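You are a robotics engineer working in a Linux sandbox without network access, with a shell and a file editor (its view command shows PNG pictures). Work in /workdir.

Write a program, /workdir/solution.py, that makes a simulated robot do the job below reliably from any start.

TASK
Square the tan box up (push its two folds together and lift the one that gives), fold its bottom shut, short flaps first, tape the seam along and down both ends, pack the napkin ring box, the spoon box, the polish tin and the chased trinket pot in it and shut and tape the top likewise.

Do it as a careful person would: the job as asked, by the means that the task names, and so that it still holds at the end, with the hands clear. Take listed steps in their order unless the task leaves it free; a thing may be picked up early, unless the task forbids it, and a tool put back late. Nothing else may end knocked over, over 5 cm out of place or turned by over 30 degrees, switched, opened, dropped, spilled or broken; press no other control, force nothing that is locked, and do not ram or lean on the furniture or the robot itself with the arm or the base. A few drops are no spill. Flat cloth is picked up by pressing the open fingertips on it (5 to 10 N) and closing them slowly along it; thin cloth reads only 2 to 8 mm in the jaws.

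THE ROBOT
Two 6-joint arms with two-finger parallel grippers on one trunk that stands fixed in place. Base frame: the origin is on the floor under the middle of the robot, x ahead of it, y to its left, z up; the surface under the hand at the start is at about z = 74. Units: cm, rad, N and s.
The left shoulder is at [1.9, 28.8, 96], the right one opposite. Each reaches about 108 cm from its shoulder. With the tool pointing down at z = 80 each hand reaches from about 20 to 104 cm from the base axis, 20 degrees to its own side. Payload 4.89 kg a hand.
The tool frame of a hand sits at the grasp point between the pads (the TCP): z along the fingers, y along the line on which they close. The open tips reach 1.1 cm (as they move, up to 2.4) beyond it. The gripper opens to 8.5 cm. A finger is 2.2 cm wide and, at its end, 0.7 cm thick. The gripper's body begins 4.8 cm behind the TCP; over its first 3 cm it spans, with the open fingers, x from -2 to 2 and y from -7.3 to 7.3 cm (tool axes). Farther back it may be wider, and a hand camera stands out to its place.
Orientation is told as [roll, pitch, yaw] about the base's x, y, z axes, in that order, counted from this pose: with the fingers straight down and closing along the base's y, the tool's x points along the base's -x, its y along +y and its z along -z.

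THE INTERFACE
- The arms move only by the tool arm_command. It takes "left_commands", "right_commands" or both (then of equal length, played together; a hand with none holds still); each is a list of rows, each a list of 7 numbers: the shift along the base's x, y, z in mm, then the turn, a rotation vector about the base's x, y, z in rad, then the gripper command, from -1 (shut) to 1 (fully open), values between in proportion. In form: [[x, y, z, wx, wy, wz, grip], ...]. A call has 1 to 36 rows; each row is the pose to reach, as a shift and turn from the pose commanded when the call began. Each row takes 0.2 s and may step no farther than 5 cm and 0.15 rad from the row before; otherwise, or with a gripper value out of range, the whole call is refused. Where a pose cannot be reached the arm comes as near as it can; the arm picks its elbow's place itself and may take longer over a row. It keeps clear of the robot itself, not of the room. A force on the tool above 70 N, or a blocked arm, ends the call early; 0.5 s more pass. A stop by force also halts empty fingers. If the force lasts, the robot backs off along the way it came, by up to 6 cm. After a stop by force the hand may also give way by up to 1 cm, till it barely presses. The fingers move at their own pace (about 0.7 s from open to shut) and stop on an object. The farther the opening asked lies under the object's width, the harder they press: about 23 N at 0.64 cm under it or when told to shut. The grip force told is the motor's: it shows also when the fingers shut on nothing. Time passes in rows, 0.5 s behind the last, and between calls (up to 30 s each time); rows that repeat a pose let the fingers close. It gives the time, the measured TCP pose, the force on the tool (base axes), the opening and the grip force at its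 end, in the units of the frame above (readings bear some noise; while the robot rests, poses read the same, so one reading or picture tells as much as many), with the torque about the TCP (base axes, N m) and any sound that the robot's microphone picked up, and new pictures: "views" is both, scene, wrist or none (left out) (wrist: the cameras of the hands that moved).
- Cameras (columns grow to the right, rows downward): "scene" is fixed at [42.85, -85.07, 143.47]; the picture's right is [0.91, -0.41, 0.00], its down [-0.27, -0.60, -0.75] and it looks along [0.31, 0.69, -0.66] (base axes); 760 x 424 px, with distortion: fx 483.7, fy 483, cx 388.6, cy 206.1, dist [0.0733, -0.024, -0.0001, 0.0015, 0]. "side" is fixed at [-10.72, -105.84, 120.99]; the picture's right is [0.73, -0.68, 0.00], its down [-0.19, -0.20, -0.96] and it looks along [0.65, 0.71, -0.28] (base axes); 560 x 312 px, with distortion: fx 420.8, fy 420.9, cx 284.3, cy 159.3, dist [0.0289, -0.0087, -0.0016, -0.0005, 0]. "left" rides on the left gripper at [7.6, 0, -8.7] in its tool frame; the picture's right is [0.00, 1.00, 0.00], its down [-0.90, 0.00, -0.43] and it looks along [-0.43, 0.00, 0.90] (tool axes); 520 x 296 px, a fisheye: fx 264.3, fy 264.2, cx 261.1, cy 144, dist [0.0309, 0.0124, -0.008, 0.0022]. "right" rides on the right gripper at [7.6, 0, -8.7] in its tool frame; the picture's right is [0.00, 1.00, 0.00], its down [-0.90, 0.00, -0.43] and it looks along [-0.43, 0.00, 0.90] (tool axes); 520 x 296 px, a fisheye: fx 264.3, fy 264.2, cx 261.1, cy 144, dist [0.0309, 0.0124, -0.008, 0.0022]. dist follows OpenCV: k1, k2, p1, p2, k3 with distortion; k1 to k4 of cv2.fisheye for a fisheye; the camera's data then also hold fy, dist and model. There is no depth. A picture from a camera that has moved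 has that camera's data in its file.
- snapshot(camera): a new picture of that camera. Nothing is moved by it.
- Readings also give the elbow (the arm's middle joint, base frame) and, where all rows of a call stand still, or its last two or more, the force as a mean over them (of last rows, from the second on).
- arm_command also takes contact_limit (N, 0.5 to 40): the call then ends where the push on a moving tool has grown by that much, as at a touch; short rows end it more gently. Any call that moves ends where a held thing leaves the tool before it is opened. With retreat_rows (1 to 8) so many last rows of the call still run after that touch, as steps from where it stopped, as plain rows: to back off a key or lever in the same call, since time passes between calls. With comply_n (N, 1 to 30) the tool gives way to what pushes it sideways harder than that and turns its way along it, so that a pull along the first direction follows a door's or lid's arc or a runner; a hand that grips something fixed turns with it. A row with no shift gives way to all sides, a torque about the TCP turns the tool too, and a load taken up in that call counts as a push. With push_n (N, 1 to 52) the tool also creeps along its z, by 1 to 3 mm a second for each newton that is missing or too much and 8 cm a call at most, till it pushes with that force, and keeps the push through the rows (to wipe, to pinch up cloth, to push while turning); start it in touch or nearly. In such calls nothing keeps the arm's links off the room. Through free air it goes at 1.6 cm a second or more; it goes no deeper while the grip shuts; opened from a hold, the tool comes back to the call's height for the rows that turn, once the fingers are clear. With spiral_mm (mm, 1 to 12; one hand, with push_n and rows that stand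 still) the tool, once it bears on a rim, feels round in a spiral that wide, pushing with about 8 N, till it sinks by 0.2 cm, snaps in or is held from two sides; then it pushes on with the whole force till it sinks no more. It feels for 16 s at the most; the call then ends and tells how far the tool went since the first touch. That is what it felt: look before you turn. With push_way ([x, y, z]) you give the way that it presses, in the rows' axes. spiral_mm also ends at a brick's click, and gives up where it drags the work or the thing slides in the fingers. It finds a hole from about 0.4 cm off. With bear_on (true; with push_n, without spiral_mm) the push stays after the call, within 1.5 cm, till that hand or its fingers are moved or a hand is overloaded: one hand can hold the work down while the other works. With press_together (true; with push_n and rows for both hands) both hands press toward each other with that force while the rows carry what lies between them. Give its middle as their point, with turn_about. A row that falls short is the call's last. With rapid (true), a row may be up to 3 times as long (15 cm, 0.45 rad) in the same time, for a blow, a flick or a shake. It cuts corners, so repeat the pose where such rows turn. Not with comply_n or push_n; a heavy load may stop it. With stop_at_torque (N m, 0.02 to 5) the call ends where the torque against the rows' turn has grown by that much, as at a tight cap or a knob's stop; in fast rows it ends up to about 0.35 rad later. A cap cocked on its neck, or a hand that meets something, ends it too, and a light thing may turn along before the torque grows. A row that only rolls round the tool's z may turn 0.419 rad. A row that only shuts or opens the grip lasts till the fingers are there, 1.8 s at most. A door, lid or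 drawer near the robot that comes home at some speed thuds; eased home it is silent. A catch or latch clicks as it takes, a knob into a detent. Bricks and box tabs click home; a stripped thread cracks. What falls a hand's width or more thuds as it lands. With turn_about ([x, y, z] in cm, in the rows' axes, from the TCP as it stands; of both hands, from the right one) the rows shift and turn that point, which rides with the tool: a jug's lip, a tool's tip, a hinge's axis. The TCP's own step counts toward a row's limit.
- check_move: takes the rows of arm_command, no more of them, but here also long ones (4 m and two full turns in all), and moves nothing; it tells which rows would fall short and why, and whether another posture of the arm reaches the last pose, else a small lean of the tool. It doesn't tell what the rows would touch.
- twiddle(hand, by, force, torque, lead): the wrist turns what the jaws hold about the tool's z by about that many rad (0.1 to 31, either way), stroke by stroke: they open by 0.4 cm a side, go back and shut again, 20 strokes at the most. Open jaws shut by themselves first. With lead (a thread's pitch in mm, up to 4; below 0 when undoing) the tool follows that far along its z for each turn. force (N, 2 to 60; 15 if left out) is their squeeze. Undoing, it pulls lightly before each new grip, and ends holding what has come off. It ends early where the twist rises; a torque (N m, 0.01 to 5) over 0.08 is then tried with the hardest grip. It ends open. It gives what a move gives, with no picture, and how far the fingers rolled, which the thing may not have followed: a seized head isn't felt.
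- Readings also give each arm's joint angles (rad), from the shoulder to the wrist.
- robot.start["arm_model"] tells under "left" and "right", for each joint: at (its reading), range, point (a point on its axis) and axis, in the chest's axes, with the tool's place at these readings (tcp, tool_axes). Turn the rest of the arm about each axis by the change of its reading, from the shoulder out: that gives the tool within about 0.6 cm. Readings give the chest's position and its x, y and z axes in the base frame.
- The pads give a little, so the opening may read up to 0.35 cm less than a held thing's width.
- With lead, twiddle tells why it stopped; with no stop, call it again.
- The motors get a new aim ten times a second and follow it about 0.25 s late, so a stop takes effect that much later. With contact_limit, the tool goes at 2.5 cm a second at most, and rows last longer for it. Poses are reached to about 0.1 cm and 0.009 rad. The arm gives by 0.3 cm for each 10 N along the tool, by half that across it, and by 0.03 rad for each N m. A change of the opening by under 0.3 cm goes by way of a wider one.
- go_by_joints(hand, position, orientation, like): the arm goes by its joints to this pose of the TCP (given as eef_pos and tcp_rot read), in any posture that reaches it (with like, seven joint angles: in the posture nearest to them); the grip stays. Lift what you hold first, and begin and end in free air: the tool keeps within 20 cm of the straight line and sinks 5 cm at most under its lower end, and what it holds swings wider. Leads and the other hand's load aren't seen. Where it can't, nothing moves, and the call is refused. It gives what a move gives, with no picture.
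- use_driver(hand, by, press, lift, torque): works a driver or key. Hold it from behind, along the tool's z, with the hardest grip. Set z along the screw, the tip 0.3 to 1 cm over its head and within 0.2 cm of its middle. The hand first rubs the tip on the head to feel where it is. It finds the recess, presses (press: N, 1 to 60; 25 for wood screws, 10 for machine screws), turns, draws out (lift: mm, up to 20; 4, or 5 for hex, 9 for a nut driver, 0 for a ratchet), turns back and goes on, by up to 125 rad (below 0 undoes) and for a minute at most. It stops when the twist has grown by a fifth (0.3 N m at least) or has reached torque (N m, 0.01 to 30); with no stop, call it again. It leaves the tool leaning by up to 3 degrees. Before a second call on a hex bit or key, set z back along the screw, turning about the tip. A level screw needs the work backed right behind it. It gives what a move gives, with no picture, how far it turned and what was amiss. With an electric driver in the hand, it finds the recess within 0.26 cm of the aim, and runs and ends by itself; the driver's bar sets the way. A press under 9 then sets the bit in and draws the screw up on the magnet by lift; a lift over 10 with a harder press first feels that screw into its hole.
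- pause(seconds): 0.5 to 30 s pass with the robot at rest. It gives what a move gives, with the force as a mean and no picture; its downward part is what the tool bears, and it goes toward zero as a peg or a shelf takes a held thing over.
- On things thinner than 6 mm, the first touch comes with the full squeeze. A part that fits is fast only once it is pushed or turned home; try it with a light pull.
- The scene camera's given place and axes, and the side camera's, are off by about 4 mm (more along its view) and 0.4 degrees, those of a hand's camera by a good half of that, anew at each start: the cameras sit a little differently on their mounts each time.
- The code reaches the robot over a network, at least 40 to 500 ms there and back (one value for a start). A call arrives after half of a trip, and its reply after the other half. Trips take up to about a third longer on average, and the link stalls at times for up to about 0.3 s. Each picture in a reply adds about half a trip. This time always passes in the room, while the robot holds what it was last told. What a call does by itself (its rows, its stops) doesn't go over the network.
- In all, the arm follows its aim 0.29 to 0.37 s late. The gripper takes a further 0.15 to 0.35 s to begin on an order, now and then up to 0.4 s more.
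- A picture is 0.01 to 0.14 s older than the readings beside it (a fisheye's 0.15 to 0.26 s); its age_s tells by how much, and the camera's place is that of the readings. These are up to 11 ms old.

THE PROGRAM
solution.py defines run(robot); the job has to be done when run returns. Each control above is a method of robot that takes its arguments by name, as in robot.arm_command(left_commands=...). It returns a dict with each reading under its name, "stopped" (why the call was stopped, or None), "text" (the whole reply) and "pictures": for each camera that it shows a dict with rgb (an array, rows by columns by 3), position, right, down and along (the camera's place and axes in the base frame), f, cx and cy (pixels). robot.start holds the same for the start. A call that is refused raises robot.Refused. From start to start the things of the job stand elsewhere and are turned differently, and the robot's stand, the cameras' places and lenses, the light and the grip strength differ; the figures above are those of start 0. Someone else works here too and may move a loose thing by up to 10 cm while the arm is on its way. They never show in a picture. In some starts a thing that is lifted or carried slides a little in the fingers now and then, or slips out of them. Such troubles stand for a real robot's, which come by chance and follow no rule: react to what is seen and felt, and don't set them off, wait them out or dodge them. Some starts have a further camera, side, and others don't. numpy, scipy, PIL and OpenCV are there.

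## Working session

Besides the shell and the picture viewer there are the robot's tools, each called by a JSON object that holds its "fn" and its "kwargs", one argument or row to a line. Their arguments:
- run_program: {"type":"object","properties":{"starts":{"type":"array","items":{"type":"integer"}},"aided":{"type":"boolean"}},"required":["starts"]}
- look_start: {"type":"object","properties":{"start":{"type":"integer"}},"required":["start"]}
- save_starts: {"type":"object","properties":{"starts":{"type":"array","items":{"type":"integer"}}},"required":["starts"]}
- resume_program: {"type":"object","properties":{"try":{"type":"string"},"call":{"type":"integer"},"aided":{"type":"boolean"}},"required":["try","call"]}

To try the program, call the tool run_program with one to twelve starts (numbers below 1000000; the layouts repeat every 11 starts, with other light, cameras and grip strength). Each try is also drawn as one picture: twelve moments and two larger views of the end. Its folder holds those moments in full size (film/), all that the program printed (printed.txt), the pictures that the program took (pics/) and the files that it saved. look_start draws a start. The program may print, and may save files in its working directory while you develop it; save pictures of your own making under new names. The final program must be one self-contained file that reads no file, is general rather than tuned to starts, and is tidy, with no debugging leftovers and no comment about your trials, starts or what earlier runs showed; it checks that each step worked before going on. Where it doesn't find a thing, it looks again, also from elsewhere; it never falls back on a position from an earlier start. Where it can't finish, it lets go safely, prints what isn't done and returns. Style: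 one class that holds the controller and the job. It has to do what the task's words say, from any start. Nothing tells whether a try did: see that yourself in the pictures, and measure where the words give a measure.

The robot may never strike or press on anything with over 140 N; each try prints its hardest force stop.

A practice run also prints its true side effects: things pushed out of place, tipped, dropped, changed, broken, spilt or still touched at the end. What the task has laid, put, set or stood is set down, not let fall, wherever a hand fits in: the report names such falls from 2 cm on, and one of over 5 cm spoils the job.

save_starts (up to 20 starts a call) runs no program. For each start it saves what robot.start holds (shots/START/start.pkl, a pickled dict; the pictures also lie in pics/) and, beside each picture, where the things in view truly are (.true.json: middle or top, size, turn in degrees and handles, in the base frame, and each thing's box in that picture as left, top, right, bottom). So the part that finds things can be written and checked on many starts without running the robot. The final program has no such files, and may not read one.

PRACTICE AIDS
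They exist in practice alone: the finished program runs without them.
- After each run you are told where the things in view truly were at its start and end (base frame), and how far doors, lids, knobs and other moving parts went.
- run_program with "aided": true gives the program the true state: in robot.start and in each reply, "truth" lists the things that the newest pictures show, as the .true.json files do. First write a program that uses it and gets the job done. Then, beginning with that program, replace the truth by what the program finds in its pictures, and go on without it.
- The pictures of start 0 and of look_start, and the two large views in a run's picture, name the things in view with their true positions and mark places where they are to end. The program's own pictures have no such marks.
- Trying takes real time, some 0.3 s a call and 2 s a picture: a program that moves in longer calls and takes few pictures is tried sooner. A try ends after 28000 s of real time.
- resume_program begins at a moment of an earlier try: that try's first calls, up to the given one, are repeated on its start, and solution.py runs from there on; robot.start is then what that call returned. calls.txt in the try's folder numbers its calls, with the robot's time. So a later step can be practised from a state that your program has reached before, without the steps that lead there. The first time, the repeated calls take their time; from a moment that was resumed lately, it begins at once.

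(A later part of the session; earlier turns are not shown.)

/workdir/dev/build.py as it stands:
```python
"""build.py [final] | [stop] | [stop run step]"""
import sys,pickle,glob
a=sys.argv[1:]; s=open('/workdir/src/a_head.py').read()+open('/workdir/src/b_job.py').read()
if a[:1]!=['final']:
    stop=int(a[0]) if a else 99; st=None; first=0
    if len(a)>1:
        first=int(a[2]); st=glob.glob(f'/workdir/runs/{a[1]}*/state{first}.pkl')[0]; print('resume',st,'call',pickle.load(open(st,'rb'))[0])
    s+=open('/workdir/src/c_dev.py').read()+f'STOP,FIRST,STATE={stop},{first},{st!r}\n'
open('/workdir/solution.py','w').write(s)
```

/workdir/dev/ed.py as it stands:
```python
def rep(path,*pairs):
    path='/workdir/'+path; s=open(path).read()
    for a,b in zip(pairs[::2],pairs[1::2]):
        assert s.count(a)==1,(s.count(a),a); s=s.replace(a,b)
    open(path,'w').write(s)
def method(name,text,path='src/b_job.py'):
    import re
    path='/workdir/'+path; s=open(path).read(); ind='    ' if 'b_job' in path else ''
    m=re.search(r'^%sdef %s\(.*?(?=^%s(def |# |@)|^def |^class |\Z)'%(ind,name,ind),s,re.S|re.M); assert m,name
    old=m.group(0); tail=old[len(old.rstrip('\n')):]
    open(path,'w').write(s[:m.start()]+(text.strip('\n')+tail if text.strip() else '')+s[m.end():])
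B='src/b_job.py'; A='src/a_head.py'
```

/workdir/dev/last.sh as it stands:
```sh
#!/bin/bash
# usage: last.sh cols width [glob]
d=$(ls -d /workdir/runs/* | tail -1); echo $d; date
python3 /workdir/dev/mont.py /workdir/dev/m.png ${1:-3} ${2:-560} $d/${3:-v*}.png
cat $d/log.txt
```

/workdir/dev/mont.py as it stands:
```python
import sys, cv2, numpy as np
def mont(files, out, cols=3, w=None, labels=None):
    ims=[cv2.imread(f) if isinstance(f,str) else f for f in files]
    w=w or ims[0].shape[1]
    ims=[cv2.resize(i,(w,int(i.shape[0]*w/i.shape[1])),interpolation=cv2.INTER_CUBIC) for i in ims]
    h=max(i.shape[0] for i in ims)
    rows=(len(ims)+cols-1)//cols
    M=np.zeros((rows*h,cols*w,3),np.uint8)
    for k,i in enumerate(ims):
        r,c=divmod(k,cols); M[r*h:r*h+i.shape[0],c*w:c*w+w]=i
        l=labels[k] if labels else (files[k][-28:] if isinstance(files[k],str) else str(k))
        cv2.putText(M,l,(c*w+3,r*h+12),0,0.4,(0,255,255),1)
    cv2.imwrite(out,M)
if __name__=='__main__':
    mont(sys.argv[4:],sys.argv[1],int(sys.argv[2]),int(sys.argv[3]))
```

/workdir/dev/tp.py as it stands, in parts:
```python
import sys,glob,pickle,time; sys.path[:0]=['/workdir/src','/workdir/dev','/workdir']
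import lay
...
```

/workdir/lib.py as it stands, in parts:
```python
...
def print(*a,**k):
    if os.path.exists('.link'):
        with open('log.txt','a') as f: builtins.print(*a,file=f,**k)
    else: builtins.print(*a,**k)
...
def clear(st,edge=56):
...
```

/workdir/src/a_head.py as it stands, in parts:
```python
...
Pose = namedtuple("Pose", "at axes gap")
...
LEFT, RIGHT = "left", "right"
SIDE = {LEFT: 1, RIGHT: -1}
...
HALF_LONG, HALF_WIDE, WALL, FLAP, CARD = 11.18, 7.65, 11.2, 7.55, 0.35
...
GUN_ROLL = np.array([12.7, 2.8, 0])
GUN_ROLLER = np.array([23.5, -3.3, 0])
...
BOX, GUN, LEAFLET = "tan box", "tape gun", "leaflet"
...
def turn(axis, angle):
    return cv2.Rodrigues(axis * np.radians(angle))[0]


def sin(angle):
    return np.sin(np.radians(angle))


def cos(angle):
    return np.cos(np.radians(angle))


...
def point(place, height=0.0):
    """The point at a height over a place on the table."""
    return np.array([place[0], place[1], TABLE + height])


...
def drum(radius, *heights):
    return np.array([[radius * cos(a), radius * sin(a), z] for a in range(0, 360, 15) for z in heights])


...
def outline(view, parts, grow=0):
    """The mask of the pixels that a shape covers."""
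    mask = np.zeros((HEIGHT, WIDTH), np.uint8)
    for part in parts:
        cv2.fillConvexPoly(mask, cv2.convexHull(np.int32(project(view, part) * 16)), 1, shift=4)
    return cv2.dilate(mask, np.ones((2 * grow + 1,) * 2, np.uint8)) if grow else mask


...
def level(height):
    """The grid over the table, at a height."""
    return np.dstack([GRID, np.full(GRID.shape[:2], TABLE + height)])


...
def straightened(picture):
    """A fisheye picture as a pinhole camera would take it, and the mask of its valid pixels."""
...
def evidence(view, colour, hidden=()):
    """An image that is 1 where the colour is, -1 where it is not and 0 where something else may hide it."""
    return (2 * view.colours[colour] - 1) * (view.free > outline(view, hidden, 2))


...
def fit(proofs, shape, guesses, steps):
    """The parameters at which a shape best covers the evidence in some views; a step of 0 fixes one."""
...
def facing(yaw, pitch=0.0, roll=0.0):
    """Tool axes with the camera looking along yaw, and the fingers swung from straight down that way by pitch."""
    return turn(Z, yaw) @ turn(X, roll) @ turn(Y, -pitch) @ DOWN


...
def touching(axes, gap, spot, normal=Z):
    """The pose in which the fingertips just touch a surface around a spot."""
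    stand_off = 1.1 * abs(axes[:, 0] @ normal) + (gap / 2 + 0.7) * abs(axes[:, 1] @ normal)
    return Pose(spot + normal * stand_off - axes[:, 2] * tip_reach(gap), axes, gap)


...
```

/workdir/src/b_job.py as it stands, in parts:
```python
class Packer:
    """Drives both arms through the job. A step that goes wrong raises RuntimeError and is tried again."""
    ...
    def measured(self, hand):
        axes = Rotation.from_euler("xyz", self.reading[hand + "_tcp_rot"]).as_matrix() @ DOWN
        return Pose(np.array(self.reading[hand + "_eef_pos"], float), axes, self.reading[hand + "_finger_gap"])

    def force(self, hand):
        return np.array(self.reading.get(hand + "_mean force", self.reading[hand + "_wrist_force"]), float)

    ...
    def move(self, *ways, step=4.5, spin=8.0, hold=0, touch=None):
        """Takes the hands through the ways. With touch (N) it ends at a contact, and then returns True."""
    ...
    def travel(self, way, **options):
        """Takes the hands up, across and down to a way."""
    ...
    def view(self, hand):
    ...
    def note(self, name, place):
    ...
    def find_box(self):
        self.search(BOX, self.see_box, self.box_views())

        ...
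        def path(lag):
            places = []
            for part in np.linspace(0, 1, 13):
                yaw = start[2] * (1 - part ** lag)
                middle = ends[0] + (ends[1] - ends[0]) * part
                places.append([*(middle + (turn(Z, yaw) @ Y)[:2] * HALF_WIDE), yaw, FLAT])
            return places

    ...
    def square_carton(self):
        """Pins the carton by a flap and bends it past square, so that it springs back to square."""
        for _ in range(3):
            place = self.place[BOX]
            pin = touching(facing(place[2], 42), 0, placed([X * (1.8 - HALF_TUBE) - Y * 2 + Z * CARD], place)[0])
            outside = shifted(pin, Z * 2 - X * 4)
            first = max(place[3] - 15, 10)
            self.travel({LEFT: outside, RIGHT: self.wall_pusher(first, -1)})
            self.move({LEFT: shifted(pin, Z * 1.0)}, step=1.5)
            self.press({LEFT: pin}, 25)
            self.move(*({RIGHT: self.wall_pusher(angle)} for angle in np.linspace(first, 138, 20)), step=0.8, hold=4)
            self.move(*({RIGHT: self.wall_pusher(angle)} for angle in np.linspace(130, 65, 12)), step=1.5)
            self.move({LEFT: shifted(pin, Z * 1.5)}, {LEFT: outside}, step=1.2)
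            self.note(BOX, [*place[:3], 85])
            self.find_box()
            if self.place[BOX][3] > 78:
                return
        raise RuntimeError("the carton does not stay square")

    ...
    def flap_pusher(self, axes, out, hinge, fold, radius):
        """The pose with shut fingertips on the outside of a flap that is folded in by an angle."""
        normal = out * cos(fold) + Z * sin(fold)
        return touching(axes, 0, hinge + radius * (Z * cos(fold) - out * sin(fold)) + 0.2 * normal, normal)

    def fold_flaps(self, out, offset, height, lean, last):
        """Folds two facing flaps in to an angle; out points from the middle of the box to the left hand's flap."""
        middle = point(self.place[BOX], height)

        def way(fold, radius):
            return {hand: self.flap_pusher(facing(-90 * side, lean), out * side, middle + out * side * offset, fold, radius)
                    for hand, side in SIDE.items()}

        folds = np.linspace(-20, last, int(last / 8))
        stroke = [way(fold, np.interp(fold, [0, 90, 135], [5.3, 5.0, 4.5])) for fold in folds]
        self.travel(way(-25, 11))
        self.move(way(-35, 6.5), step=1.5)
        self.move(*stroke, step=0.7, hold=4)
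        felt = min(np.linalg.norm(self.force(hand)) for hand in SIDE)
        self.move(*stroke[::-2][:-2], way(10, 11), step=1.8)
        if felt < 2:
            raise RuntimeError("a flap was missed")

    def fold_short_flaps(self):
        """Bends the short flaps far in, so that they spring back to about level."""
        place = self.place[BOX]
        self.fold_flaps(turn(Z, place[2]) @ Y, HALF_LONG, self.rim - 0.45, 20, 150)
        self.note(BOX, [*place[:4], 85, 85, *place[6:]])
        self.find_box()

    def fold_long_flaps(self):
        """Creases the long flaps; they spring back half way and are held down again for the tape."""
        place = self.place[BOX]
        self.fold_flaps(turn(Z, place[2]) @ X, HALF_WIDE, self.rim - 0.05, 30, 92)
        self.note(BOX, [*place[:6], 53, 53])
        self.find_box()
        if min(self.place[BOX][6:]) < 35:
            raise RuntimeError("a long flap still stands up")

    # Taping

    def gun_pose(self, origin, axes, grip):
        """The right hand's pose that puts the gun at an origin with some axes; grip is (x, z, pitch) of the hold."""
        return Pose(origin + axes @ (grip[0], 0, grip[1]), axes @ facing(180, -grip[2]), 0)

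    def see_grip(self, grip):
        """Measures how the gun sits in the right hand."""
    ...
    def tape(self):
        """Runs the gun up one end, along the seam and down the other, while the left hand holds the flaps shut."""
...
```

```bash
cd /workdir && cut -c1-150 $(ls -d runs/* | tail -1)/log.txt | tail -n +4
```

```text
67 [165] xp/stroke l [73.   2.2 92. ] F[ 0 -2  4] g0.0 r [ 72.7 -13.1  92. ] F[1 3 3] g0.0
at 140 left bottom flap=137.6 right bottom flap=138.8
69 [168] xp/stroke l [73.   2.8 97.8] F[-1  0  0] g0.0 r [ 72.6 -13.4  97.8] F[0 0 0] g0.0
rest after 140 wait 0 left bottom flap=75.8 right bottom flap=76.5
71 [172] xp/stroke l [73.   2.3 91.9] F[ 0 -1  3] g0.0 r [ 72.7 -13.   92. ] F[0 2 3] g0.0
at 140 left bottom flap=139.1 right bottom flap=138.3
73 [175] xp/stroke l [72.9  2.6 97.8] F[0 1 0] g0.0 r [ 72.8 -13.5  97.8] F[ 0 -1  0] g0.0
rest after 140 wait 0 left bottom flap=80.5 right bottom flap=80.4
75 [179] xp/stroke l [73.   2.4 92. ] F[ 0 -2  4] g0.0 r [ 72.7 -13.   92. ] F[0 3 2] g0.0
at 140 left bottom flap=138.9 right bottom flap=138
77 [182] xp/stroke l [73.   2.8 97.8] F[0 0 0] g0.0 r [ 72.6 -13.3  97.8] F[0 0 1] g0.0
rest after 140 wait 0 right bottom flap=81.9 left bottom flap=82.5
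79 [187] xp/stroke l [73.   2.3 91.9] F[ 0 -1  3] g0.0 r [ 72.6 -13.   91.9] F[0 1 3] g0.0
at 140 left bottom flap=139.2 right bottom flap=140.1
82 [200] xp/stroke l [72.9  2.8 97.6] F[ 0 -1  0] g0.0 r [ 72.6 -13.4  97.7] F[ 0  1 -1] g0.0
rest after 140 wait 10 left bottom flap=84.4 right bottom flap=84.7
84 [205] xp/stroke l [73.   2.3 91.9] F[ 0 -1  3] g0.0 r [ 72.7 -13.   91.9] F[0 1 3] g0.0
at 140 left bottom flap=139.2 right bottom flap=139.5
87 [233] xp/stroke l [72.9  2.6 97.8] F[-1  0 -1] g0.0 r [ 72.7 -13.3  97.7] F[1 0 0] g0.0
rest after 140 wait 25 right bottom flap=84.7 left bottom flap=84.4
later right bottom flap=84.7 left bottom flap=84.4
91 [259] xp/stroke l [73.2  2.6 91.5] F[ 0 -2  3] g0.0 r [ 72.8 -13.2  91.5] F[0 2 3] g0.0
at 150 left bottom flap=148 right bottom flap=147.1
93 [262] xp/stroke l [73.1  2.8 97.9] F[0 0 0] g0.0 r [ 72.7 -13.4  97.8] F[-1  0 -1] g0.0
rest after 150 wait 0 right bottom flap=87.5 left bottom flap=87.7
95 [266] xp/stroke l [73.1  2.9 90.8] F[ 0 -2  1] g0.0 r [ 72.7 -13.8  90.9] F[0 2 2] g0.0
at 160 left bottom flap=157.1 right bottom flap=159.5
97 [269] xp/stroke l [73.3  2.5 97.7] F[0 0 0] g0.0 r [ 72.8 -13.3  97.9] F[0 0 0] g0.0
rest after 160 wait 0 left bottom flap=104.6 right bottom flap=104.7
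99 [274] xp/stroke l [73.2  3.7 90.4] F[-1 -2  2] g0.0 r [ 72.6 -14.5  90.4] F[1 3 2] g0.0
at 170 right bottom flap=170.7 left bottom flap=167.6
101 [277] xp/stroke l [73.2  2.8 97.8] F[-2  0  0] g0.0 r [ 72.6 -13.5  97.8] F[0 0 0] g0.0
rest after 170 wait 0 right bottom flap=112.8 left bottom flap=112.7
```

```bash
cd /workdir && cat > /tmp/e.py <<'E'
import sys; sys.path.insert(0,'/workdir/dev')
from ed import *
method('fold_flaps','''
    def fold_flaps(self, out, offset, height, lean, last):
        """Folds two facing flaps in and lets the creases set; out points to the left hand's flap. False if they jam."""
        middle = point(self.place[BOX], height)

        def way(fold, radius=None):
            radius = radius or np.interp(fold, [0, 90, 135], [5.3, 5.0, 4.5])
            pitch = np.interp(fold, [100, 170], [lean, 0])
            return {hand: self.flap_pusher(facing(-90 * side, pitch), out * side, middle + out * side * offset, fold, radius)
                    for hand, side in SIDE.items()}

        self.travel(way(-25, 11))
        self.move(way(-35, 6.5), step=1.5)
        if self.move(*map(way, range(-20, 61, 10)), step=0.5, touch=16):
            self.move(way(-10), way(-10, 11), step=1.8)
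            return False
        self.move(*map(way, np.linspace(60, last, 10)), step=0.7, hold=35)
        felt = min(np.linalg.norm(self.force(hand)) for hand in SIDE)
        self.move(*map(way, np.linspace(last, 30, 8)), way(20, 11), step=1.8)
        if felt < 1.5:
            raise RuntimeError("a flap was missed")
        return True
''')
method('fold_short_flaps','''
    def fold_short_flaps(self, last=146):
        """Bends the short flaps far in, so that they spring back to about level."""
        place = self.place[BOX]
        if not self.fold_flaps(turn(Z, place[2]) @ Y, HALF_LONG, self.rim - 0.45, 20, last):
            raise RuntimeError("the short flaps jam")
        self.note(BOX, [*place[:4], 88, 88, *place[6:]])
        self.find_box()
''')
method('fold_long_flaps','''
    def fold_long_flaps(self):
        """Creases the long flaps; they spring back half way and are held down again for the tape."""
        for further in (155, 165, None):
            place = self.place[BOX]
            if self.fold_flaps(turn(Z, place[2]) @ X, HALF_WIDE, self.rim - 0.05, 30, 92):
                break
            if further is None:
                raise RuntimeError("the long flaps jam on the short ones")
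            self.find_box()
            self.fold_short_flaps(further)
        self.note(BOX, [*place[:6], 53, 53])
        self.find_box()
        if min(self.place[BOX][6:]) < 35:
            raise RuntimeError("a long flap still stands up")
''')
rep(B,"np.linspace(first, 138, 20)), step=0.8, hold=4)","np.linspace(first, 138, 20)), step=0.8, hold=25)")
E
python3 /tmp/e.py; python3 dev/build.py 12 024 6
```

```text
resume /workdir/runs/024_start7/state6.pkl call 63
```

{"fn": "resume_program", "kwargs": {
  "try": "024_start7",
  "call": 63,
  "aided": true
}}

```text
start 7: the program ran to its end; ended at 324 s after 63 calls; force stops 0; side effects: order carton back bottom is still touched; order gun is still touched; picture: runs/028_start7/film.png
truly, at the start (base frame, cm): tan box middle [76.5, -2.5, 74.2], turned -90.0 degrees; napkin ring box middle [79.1, 32.4, 76.2], turned 133.0 degrees; tan box inside top [71.5, -2.5, 81.8], turned -90.0 degrees; spoon box middle [65.6, 31.2, 75.3], turned 130.0 degrees; polish tin middle [75.6, 16.8, 75.5], turned 123.0 degrees; chased trinket pot middle [95.1, 10.9, 75.9], turned -151.0 degrees; tan box right bottom flap middle [67.5, -21.0, 74.4], turned to -0.0 degrees (shut 90.0, open 0.0); tan box back bottom flap middle [67.1, -17.5, 75.1], turned to 0.0 degrees (shut 90.0, open 0.0); tan box right wall middle [76.5, -21.0, 74.4], turned to 2.0 degrees (shut 90.0, open 0.0); tan box back wall middle [76.5, -17.5, 75.1], turned to 178.0 degrees (shut 90.0, open 0.0); tan box right top flap middle [85.5, -21.0, 74.4], turned to -0.0 degrees (shut 90.0, open 0.0); blue tape gun middle [78.9, -43.6, 76.9], turned 10.0 degrees; tan box back top flap middle [85.9, -17.5, 75.1], turned to 0.0 degrees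 (shut 90.0, open 0.0); tan box front bottom flap middle [67.1, -2.5, 74.2], turned to 0.0 degrees (shut 90.0, open 0.0); tan box left bottom flap middle [67.5, 1.0, 74.8], turned to 0.0 degrees (shut 90.0, open 0.0); tan box left wall middle [76.5, 1.0, 74.8], turned to 2.0 degrees (shut 90.0, open 0.0)
truly, at the end (base frame, cm): tan box middle [68.2, -10.1, 87.1], turned -45.0 degrees; napkin ring box middle [79.1, 32.4, 76.2], turned 133.0 degrees; tan box inside top [73.6, -4.7, 92.1], turned -45.0 degrees; spoon box middle [65.6, 31.2, 75.3], turned 130.0 degrees; polish tin middle [76.2, 18.1, 75.5], turned 123.0 degrees; chased trinket pot middle [95.1, 10.9, 75.9], turned -151.0 degrees; tan box back bottom flap middle [76.3, -2.0, 92.7], turned to 90.3 degrees (shut 90.0, open 0.0); blue tape gun middle [61.2, 7.0, 106.3], turned -45.0 degrees; tan box back wall middle [79.0, 0.7, 87.1], turned to 90.1 degrees (shut 90.0, open 0.0); tan box left bottom flap middle [68.4, 0.5, 92.3], turned to 90.0 degrees (shut 90.0, open 0.0); tan box right bottom flap middle [78.8, -9.9, 92.3], turned to 90.0 degrees (shut 90.0, open 0.0); tan box front bottom flap middle [70.9, -7.4, 92.7], turned to 90.3 degrees (shut 90.0, open 0.0); tan box left wall middle [65.7, 3.2, 87.1], turned to 89.9 degrees (shut 90.0, open 0.0); tan box right wall middle [81.5, -12.6, 87.1], turned to 89.9 degrees (shut 90.0, open 0.0); tan box back top flap middle [78.9, 0.6, 77.8], turned to 2.1 degrees (shut 90.0, open 0.0); tan box left top flap middle [65.7, 3.2, 78.1], turned to 0.0 degrees (shut 90.0, open 0.0)
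truly, parts that move: tan box right bottom flap turns from 90 (shut) to 0 (open) degrees: -0 at the start, -0 to 145 on the way, 90 at the end; tan box back bottom flap turns from 90 (shut) to 0 (open) degrees: 0 at the start, 0 to 90.3 on the way, 90.3 at the end; tan box right wall turns from 90 (shut) to 0 (open) degrees: 2 at the start, 2 to 91.6 on the way, 89.9 at the end; tan box back wall turns from 90 (shut) to 0 (open) degrees: 178 at the start, 88.4 to 178 on the way, 90.1 at the end; tan box right top flap turns from 90 (shut) to 0 (open) degrees: -0 at the start, -0 to -0 on the way, -0 at the end; tan box back top flap turns from 90 (shut) to 0 (open) degrees: 0 at the start, 0 to 2.1 on the way, 2.1 at the end; tan box front bottom flap turns from 90 (shut) to 0 (open) degrees: 0 at the start, 0 to 90.3 on the way, 90.3 at the end; tan box left bottom flap turns from 90 (shut) to 0 (open) degrees: 0 at the start, 0 to 143.4 on the way, 90 at the end
Stopped, because a pose is out of reach. Not done: tape the bottom, lay the box on its side, stand it top up, pack the spoon box.
```

```bash
cd /workdir && dev/last.sh 4 450 | grep -v carry_box | cut -c1-170
```

```text
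/workdir/runs/028_start7
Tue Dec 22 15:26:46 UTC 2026
=== step 6 fold the short flaps of the bottom (call 63) 15:21:46
64 [154] fold_short_flaps/fold_flaps/travel l [ 73.4  12.7 104. ] F[0 0 0] g0.0 r [ 72.4 -22.9 104.1] F[-1  0 -1] g0.0
65 [156] fold_short_flaps/fold_flaps l [73.2 11.4 98.9] F[0 1 0] g0.0 r [ 72.4 -22.   99. ] F[0 0 0] g0.0
66 [162] fold_short_flaps/fold_flaps l [73.1  2.5 97.5] F[1 4 3] g0.0 r [ 72.8 -13.2  97.4] F[-2 -3  2] g0.0
68 [173] fold_short_flaps/fold_flaps l [73.   2.4 91.5] F[ 0 -1  3] g0.0 r [ 72.7 -13.3  91.7] F[0 2 3] g0.0
69 [176] fold_short_flaps/fold_flaps l [ 73.1   3.9 105. ] F[0 0 0] g0.0 r [ 72.6 -14.6 105.1] F[0 0 0] g0.0
70 [179] fold_short_flaps/find_box/travel l [ 59.8  12.8 117.4] F[0 0 0] g8.5 r [ 60.1 -23.6 117.3] F[ 0 -1  0] g8.5
   SEE tan box [72.85 -5.16 -1.41 -2.23 88.   88.    1.48 -0.53] c=0.92 TRUE [73.1  -5.35 87.1 ] -2.0 frontT=0.7 leftB=86.1 leftW=88.7 rightB=87.1 rightW=88.7
=== step 7 turn the box for taping the bottom (call 72) 15:22:29
80 [201] swivel_box/find_box/travel l [ 60.5  13.1 117.4] F[0 0 0] g8.5 r [ 60.1 -23.7 117.6] F[-1  0  0] g8.5
   SEE tan box [73.01 -5.   43.68  1.28 88.   88.    2.11  0.47] c=0.94 TRUE [73.25 -5.2  87.1 ] 44.0 leftB=86.1 leftW=90.5 rightB=87 rightW=90.5
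=== step 8 fold the long flaps of the bottom (call 82) 15:22:50
83 [205] fold_long_flaps/fold_flaps/travel l [ 83.2   5.7 104.2] F[1 0 0] g0.0 r [ 63.3 -15.8 104.2] F[0 0 0] g0.0
84 [207] fold_long_flaps/fold_flaps l [82.2  4.9 99.4] F[0 1 0] g0.0 r [ 63.9 -14.9  99.4] F[-1  0  0] g0.0
85 [213] fold_long_flaps/fold_flaps l [75.8 -1.1 98.1] F[4 5 4] g0.0 r [70.3 -8.7 98.1] F[-4 -6  4] g0.0
87 [224] fold_long_flaps/fold_flaps l [75.  -1.9 95.8] F[1 3 5] g0.0 r [71.1 -7.9 95.7] F[-2 -3  6] g0.0
88 [227] fold_long_flaps/fold_flaps l [ 76.4  -0.2 105.6] F[0 0 0] g0.0 r [ 69.5  -9.7 105.5] F[ 0 -1  0] g0.0
89 [230] fold_long_flaps/find_box/travel l [ 60.3  13.2 117.6] F[-1  0  0] g8.5 r [ 59.8 -23.2 117.6] F[0 0 0] g8.5
   SEE tan box [73.22 -4.84 43.47  0.54 88.   88.   51.34 52.67] c=0.95 TRUE [73.5  -4.85 87.1 ] 45.0 backB=50.2 frontB=50.4 leftB=87.1 leftW=90.1 rightB=87.1 rightW=90.1
=== step 9 tape the bottom (call 91) 15:23:27
92 [239] tape/take_gun/travel r [ 74.6 -46.1  87.2] F[0 0 0] g7.0
   SEE tape gun [ 70.3  -47.05   9.62] c=0.97 TRUE [70.0, -46.9, 76.9] 10.0 0
94 [241] tape/take_gun r [ 74.5 -46.4  81.9] F[ 0  0 -1] g4.5
95 [244] tape/take_gun r [ 74.8 -46.2  77.5] F[0 0 0] g4.5
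96 [246] tape/take_gun r [ 74.8 -46.2  77.5] F[0 0 0] g2.2
97 [249] tape/take_gun r [ 74.9 -46.1  80.4] F[ 0  0 -4] g2.2
   GRIP [ 4.12  0.75 47.96] [-0.5  -0.02  0.42] [8.85 1.72 0.1 ]
100 [260] tape/swing_gun r [ 86.4 -19.6 106.7] F[ 0  0 -4] g2.2
   GRIP [ 3.8   0.87 48.43] [-0.83  0.02  0.56] [8.56 1.76 0.28]
102 [263] tape/travel l [ 67.3   1.5 101.8] F[-1  0  0] g6.5
103 [266] tape l [67.5  1.2 95.7] F[-1  0  9] g6.6
104 [268] tape/press l [67.4  1.1 94.8] F[ 1  0 11] g6.6
105 [270] tape/press l [67.5  1.1 94.8] F[ 1 -2 14] g6.7
106 [271] tape/press l [67.5  1.2 94.7] F[ 1 -2 18] g6.7
107 [273] tape r [ 84.3 -17.9 107. ] F[ 1  1 -3] g2.2
108 [275] tape r [ 83.5 -16.9 107.1] F[ 1  0 -4] g2.2 stopped in row 8 (right hand): the force on the tool changed by as much as was asked; the commanded pose now lies on
109 [277] tape/press l [67.5  1.2 94.8] F[ 0  0 13] g6.7
110 [279] tape/press l [67.5  1.2 94.7] F[-1  0 19] g6.8
111 [281] tape/roll r [ 82.9 -16.4 107. ] F[ 5 -5 -3] g2.2 heard: rip
112 [282] tape/roll r [ 82.9 -16.5 107.1] F[ 5 -4 -4] g2.2
113 [285] tape/roll r [ 83.  -16.6 109.6] F[ 4 -4 -4] g2.2 heard: rip
114 [287] tape/roll r [ 83.  -16.6 111.9] F[ 4 -4 -2] g2.2 heard: rip
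115 [290] tape r [ 82.5 -16.  113.4] F[-1 -1 -5] g2.2 heard: rip
116 [292] tape/roll r [ 81.  -14.4 113.6] F[ 0  0 -4] g2.2
117 [296] tape/roll r [ 77.1 -10.3 113.6] F[ 0  0 -4] g2.2
118 [300] tape/roll r [ 73.3  -6.3 113.3] F[ 0  0 -4] g2.2
119 [302] tape l [67.6  1.2 99.4] F[-1  0  0] g8.5
120 [305] tape l [78.2  0.7 95.8] F[0 0 0] g0.0
121 [307] tape/press l [78.2  0.8 95.2] F[-1  0 14] g0.0
122 [309] tape/press l [78.3  0.9 95.2] F[-2  1 20] g0.0
123 [310] tape/roll r [ 73.3  -6.3 113.2] F[ 0  0 -2] g2.2
124 [315] tape/roll r [ 67.4  -0.2 112.2] F[0 0 5] g2.2 heard: snap, rip, rip
125 [320] tape/roll r [ 62.    5.6 110.1] F[ 1 -1  8] g2.2 heard: rip, rip
126 [324] tape/roll r [ 57.4  10.2 107.6] F[ 1 -1  7] g2.2 right hand out of reach, approached as far as the arm can: row 15 (row 15: the arm would meet the other arm; sh
!!! TROUBLE a pose is out of reach
```

```bash
cd /workdir && grep -n "def clear" -B22 -A22 lib.py | cut -c1-220; tail -3 runs/028_start7/calls.txt | cut -c1-400; python3 dev/mont.py dev/m.png 2 800 runs/028_start7/v09[38]_right.png runs/028_start7/v101_right.png $(ls runs/028_start7/film/* | tail -1)
```

```text
138-    return cv2.remap(pic['rgb'],uv[...,0],uv[...,1],cv2.INTER_CUBIC)
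139-def tr(d):
140-    T=d.truth
141-    if not T: return
142-    print('   TRUTH',{k:(v['centre'],v['yaw'],v['tilt']) for k,v in T.items() if k in('tan box','blue tape gun')},' '.join(k[8:].replace(' flap','').replace(' bottom','B').replace(' top','T').replace(' wall','W')+'=%
143-import builtins
144-def print(*a,**k):
145-    if os.path.exists('.link'):
146-        with open('log.txt','a') as f: builtins.print(*a,file=f,**k)
147-    else: builtins.print(*a,**k)
148-def reach(g): return float(np.interp(g,[0,2,4,6,7.5,8.5],[2.42,2.38,2.2,1.87,1.47,1.1]))
149-def seg(a,b,r):
150-    n=max(2,int(np.linalg.norm(b-a)/max(r*.6,1))+1); return [(*(a+(b-a)*u),r) for u in np.linspace(0,1,n)]
151-def spheres(h,p,R,g):
152-    o=ik(h,p,R,full=True)
153-    if o is None: return None,None
154-    q,k=o; t=R[:,2]; l=unit(k['w3']-k['w2']); n=unit(k['w2']-k['w1'])
155-    S=seg(k['sh'],k['el1'],5.5)+seg(k['el1'],k['el'],6)+seg(k['el'],k['w1'],4.5)+seg(k['w1']-n*2,k['w2'],4.5)+seg(k['w2']-l*1.5,k['w3'],4.3)+seg(k['w3']-t*2,p-11*t,4)
156-    T=lambda *v:p+R@A(*v)
157-    G=[(*T(7.9,0,-9.6),2.0),(*T(-4,0,-10),2)]+seg(T(0,-g/4-3.2,-6.3),T(0,g/4+3.2,-6.3),2)
158-    return q,np.array(S+G)
159-LO=A(-2.967,-1.658,-1,.2,-1.152,.2,-3.054);HI=A(2.967,1.955,1,2.862,4.765,2.94,3.054)
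160:def clear(st,edge=56):
161-    out={};S={}
162-    for h,(p,R,g) in st.items():
163-        q,S[h]=spheres(h,p,R,g)
164-        if q is None: return {h+' reach':-1}
165-        out[h[0]+'lim']=min((q-LO).min(),(HI-q).min())
166-        s=S[h]; out[h[0]+'tab']=(np.hypot(np.maximum(edge-s[:,0],0),np.maximum(s[:,2]-74,0))-s[:,3]).min()
167-    if len(S)==2:
168-        a,b=S['left'],S['right']; out['arms']=(np.linalg.norm(a[:,None,:3]-b[None,:,:3],axis=2)-a[:,None,3]-b[None,:,3]).min()
169-    return out
170-class Fake:
171-    class Refused(Exception): pass
172-    def __init__(s,start): s.start=start
173-    def __getattr__(s,n): return lambda **k:s.start
174-ROLLER=A(23.5,-3.3,0)
175-def gripframe(gam,top=False):
176-    G=rot(Y,-gam)@R0
177-    return G@rot(Z,180) if top else G
178-def gunframe(s,lam):
179-    l=np.radians(lam); u=-np.cos(l)*Z-np.sin(l)*s; v=-np.cos(l)*s+np.sin(l)*Z
180-    return np.column_stack([u,v,np.cross(u,v)])
181-def lean(az,tilt,closing):
182-    z=-(np.cos(np.radians(tilt))*Z+np.sin(np.radians(tilt))*(rot(Z,az)@X))
124 314.9 s arm_command
125 319.6 s arm_command
126 323.6 s arm_command
```

View /workdir/dev/m.png

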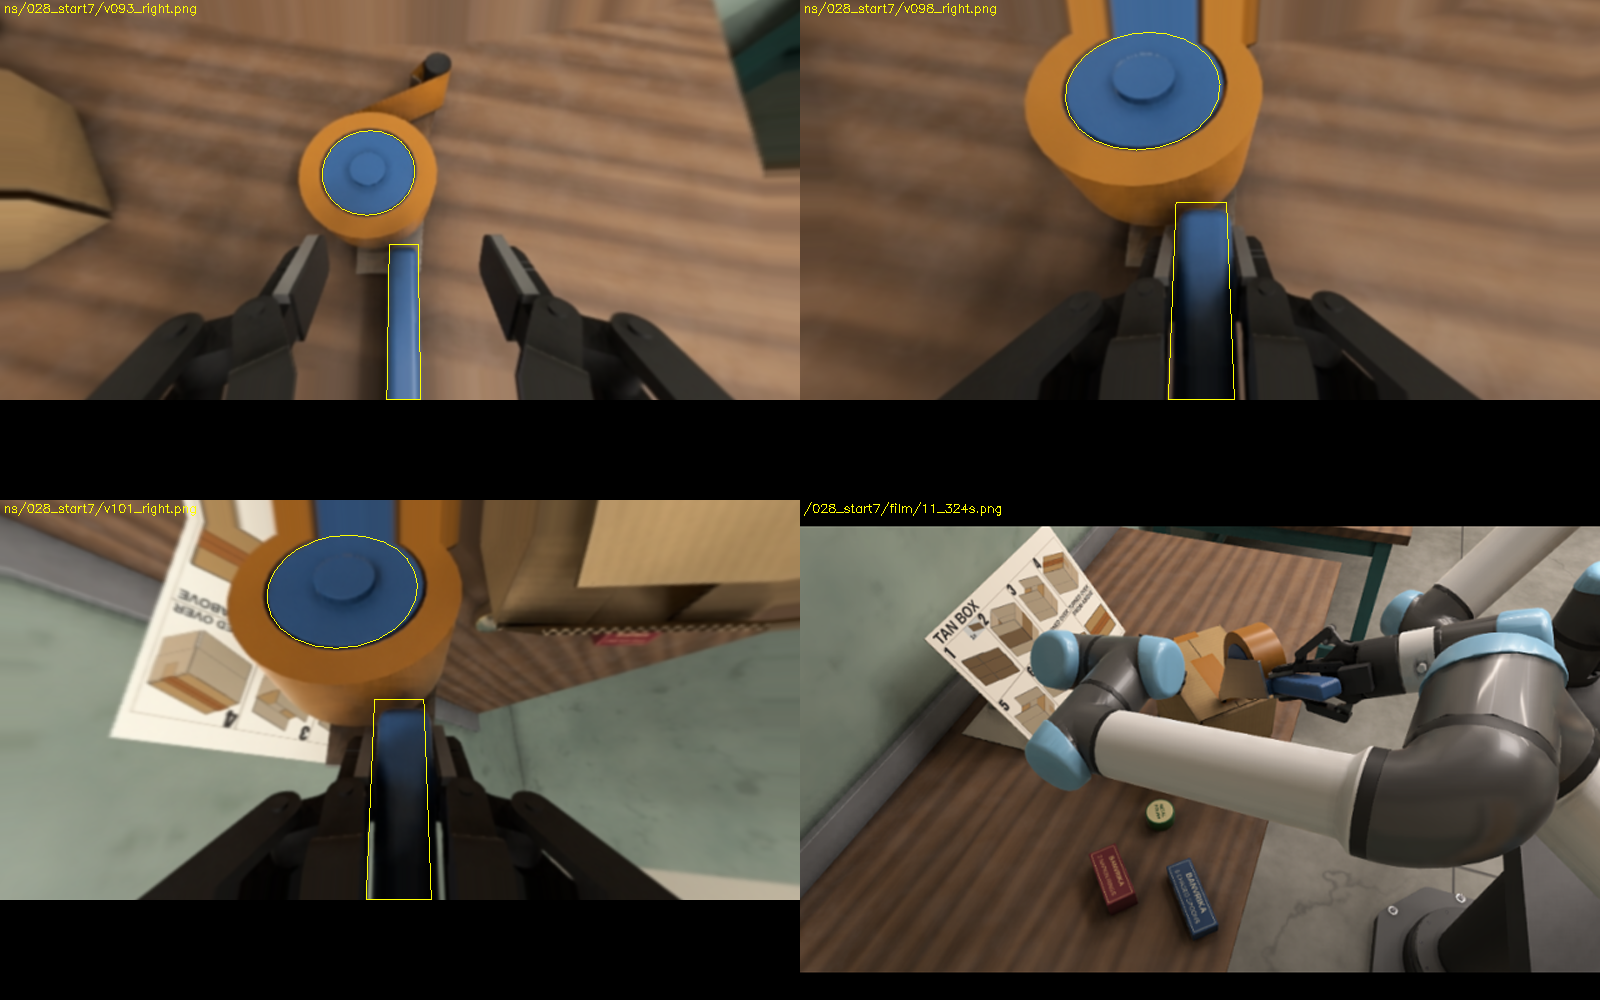

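```bash
cd /workdir && grep "^126" runs/028_start7/log.txt | cut -c60-; cat > /tmp/c.py <<'E'
import sys; sys.path[:0]=['/workdir','/workdir/src']
import lib
from a_head import *
def st(c,yaw,s,lean,down,rim,lyaw=-156,lp=50,al=0):
    top=point(c,rim); along=turn(Z,yaw)@Y
    ahead,up=-Z*cos(lean)-along*sin(lean),Z*sin(lean)-along*cos(lean); ax=np.column_stack([ahead,up,np.cross(ahead,up)])
    cen=top+along*s+(Z*1.2 if not down else along*1.2-Z*down); o=cen-ax@GUN_ROLLER
    return {RIGHT:Pose(o+ax@(4.3,0,.4),ax@facing(180,-45),2),LEFT:touching(facing(yaw+lyaw,lp),0,top+turn(Z,yaw)@X*5.8+along*al)}
w=st((73.2,-4.8),43.5,8.8,53,0,18.8); print(w[RIGHT].at,lib.clear(w))
for rim in (18.8,11.4):
  for c in ((73,-2),(73,-5),(73,-10),(73,-14),(76,-10),(76,-14),(78,-14)):
    for yaw in (45,52):
        o=[]
        for lyaw,lp,al in((-156,50,0),(-140,50,0),(-156,50,3),(-156,62,0)):
            R=[lib.clear(st(c,yaw,s,l,d,rim,lyaw,lp,al)) for s,l,d in((0,25,0),(5,40,0),(11,60,0),(11.2,65,1),(11.2,65,5.5),(14,36,5.5),(16,36,-6))]
            o.append('%5.1f/%.2f'%(min(r.get('arms',-99) for r in R),min(min(r.get('llim',-1),r.get('rlim',-1)) for r in R)))
        print(rim,c,yaw,*o)
E
python3 /tmp/c.py
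```

```text
right hand out of reach, approached as far as the arm can: row 15 (row 15: the arm would meet the other arm; short by 0.3 cm and 0.017 rad) heard: rip, rip
[ 57.66  10.99 108.19] {'rlim': np.float64(0.7224090093997257), 'rtab': np.float64(32.36725016212291), 'llim': np.float64(0.5377270597078896), 'ltab': np.float64(19.31720485522314), 'arms': np.float64(4.957623102869717)}
18.8 (73, -2) 45   0.9/0.50   2.9/0.50   2.1/0.50   1.0/0.37
18.8 (73, -2) 52   6.9/0.51   7.9/0.51   7.8/0.52   7.1/0.33
18.8 (73, -5) 45   2.8/0.53   4.6/0.50   4.0/0.53   3.1/0.35
18.8 (73, -5) 52   8.8/0.51  10.0/0.51   9.9/0.51   9.1/0.31
18.8 (73, -10) 45   5.8/0.52   7.7/0.50   7.3/0.52   6.2/0.33
18.8 (73, -10) 52  11.6/0.50  13.1/0.53  13.2/0.50  11.8/0.30
18.8 (73, -14) 45   8.0/0.51   9.8/0.51   9.6/0.51   8.7/0.31
18.8 (73, -14) 52  13.6/0.50  15.2/0.54  15.2/0.50  13.9/0.29
18.8 (76, -10) 45   4.9/0.45   7.1/0.50   6.6/0.52   5.6/0.33
18.8 (76, -10) 52  11.5/0.50  12.8/0.53  12.8/0.50  11.7/0.30
18.8 (76, -14) 45   6.6/0.35   9.1/0.51   8.6/0.51   6.9/0.32
18.8 (76, -14) 52  12.8/0.50  14.9/0.54  15.1/0.50  12.9/0.29
18.8 (78, -14) 45   5.1/0.15   8.5/0.51   7.9/0.42   5.4/0.17
18.8 (78, -14) 52  11.5/0.49  14.3/0.54  14.6/0.50  11.8/0.29
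11.4 (73, -2) 45   3.1/0.50   4.5/0.50   4.4/0.50   2.8/0.37
11.4 (73, -2) 52   7.8/0.51   9.2/0.51   9.3/0.52   7.3/0.33
11.4 (73, -5) 45   4.6/0.53   6.1/0.50   6.1/0.53   4.6/0.35
11.4 (73, -5) 52   8.9/0.51  10.6/0.51  11.0/0.51   8.6/0.31
11.4 (73, -10) 45   7.3/0.52   8.6/0.50   8.7/0.52   7.3/0.33
11.4 (73, -10) 52  10.9/0.50  12.6/0.53  12.9/0.50  10.9/0.30
11.4 (73, -14) 45   9.2/0.51  10.7/0.51  10.8/0.51   9.4/0.31
11.4 (73, -14) 52  12.6/0.50  14.0/0.54  14.4/0.50  12.8/0.29
11.4 (76, -10) 45   6.9/0.52   8.6/0.50   8.5/0.52   6.9/0.33
11.4 (76, -10) 52  10.9/0.50  12.7/0.53  12.8/0.50  11.1/0.30
11.4 (76, -14) 45   8.6/0.45  10.8/0.51  10.6/0.51   9.0/0.32
11.4 (76, -14) 52  12.8/0.50  14.3/0.54  14.5/0.50  13.2/0.29
11.4 (78, -14) 45   7.5/0.29   9.9/0.51   9.7/0.51   7.6/0.28
11.4 (78, -14) 52  13.1/0.50  14.5/0.54  14.6/0.50  13.4/0.29
```

```bash
cd /workdir && cat > dev/off.py <<'E'
import sys,pickle,glob; sys.path[:0]=['/workdir/dev']
G={}; exec(open('/workdir/src/a_head.py').read()+open('/workdir/src/b_job.py').read(),G); globals().update({k:v for k,v in G.items() if k[0]!='_'})
np.set_printoptions(precision=2,suppress=True,linewidth=200)
def load(*fs):
    """a Packer with the state at some saved views, the views, their images and the truth"""
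    j=Packer.__new__(Packer); j.wood={}; j.place={}; j.shape={}; V=[]; I=[]; T={}; P={}
    j.measured=lambda h:P[h]
    for f in fs:
        f=glob.glob('/workdir/runs/'+f+'*.pkl')[0]; d=pickle.load(open(f,'rb')); h=f[:-4].split('_')[-1]
        j.robot=type('R',(),{'snapshot':staticmethod(lambda camera:d['r'])}); P[h]=Pose(*d['pose']); j.wood[h]=d['wood']; j.rim=d['rim']; j.packed=d['packed']
        V.append(j.view(h)); I.append(np.uint8(straightened(d['r']['pictures'][h])[0][...,::-1]).copy()); T.update({t['name']:t for t in d['r'].get('truth') or []})
    for n,p in d['place'].items(): j.note(n,p)
    return j,V,I,T
def draw(im,v,parts,col=(0,255,255)): cv2.drawContours(im,cv2.findContours(outline(v,parts),cv2.RETR_LIST,cv2.CHAIN_APPROX_NONE)[0],-1,col,1)
E
cat > /tmp/g.py <<'E'
import sys; sys.path[:0]=['/workdir/dev']
from off import *
ims=[]
for f in('028*/v098','028*/v101'):
    j,V,I,T=load(f); pose=j.measured(RIGHT); v=V[0]; t=T['blue tape gun']
    def shape(g):
        ax=pose.axes@facing(180,-g[2]).T
        return [(drum(g[4],2.4)+GUN_ROLL-(g[0],g[3],g[1]))@ax.T+pose.at]
    ax=pose.axes@facing(180,-44).T; a,b=[ax.T@(np.array(x)-pose.at) for x in(t['handles'][0],t['centre'])]
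    p=44-np.degrees(np.arctan2(a[2]-b[2],b[0]-a[0])); ax=pose.axes@facing(180,-p).T; a=ax.T@(np.array(t['handles'][0])-pose.at); g0=[-a[0],-a[2],p,0,3.8]; print('true',np.array(g0))
    P=[(v,-evidence(v,'orange'))]
    print(' cal',fit(P,shape,[g0],[.2,0,0,.2,.1]))
    for r in(3.75,3.8,3.85): print(' r',fit(P,shape,[[4.3,.4,44,0,r]],[.2,.2,2,.2,0]),fit(P,shape,[[4.3,.4,44,0,r]],[.2,0,2,.2,0]))
    ims.append(np.uint8(np.dstack([v.colours[c] for c in('blue','card','orange')])*255))
cv2.imwrite('dev/m.png',np.hstack([i[:,150:550] for i in ims]))
E
python3 /tmp/g.py
```

```text
true [ 4.61 -0.47 38.06  0.    3.8 ]
 cal [ 5.7  -0.47 38.06  0.7   2.91]
 r [ 4.55  0.02 49.29  0.18  3.75] [ 4.35  0.4  47.59  0.16  3.75]
 r [ 4.25  0.49 47.53  0.13  3.8 ] [ 4.28  0.4  48.11  0.13  3.8 ]
 r [ 4.18  0.47 48.32  0.1   3.85] [ 4.22  0.4  48.64  0.12  3.85]
true [ 4.61 -0.54 37.86  0.    3.8 ]
 cal [ 5.69 -0.54 37.86  0.82  2.8 ]
 r [ 4.23  0.22 48.94  0.28  3.75] [ 4.14  0.4  48.13  0.25  3.75]
 r [ 4.14  0.28 49.25  0.25  3.8 ] [ 4.07  0.4  48.6   0.24  3.8 ]
 r [ 3.96  0.48 48.84  0.21  3.85] [ 4.    0.4  49.27  0.22  3.85]
```

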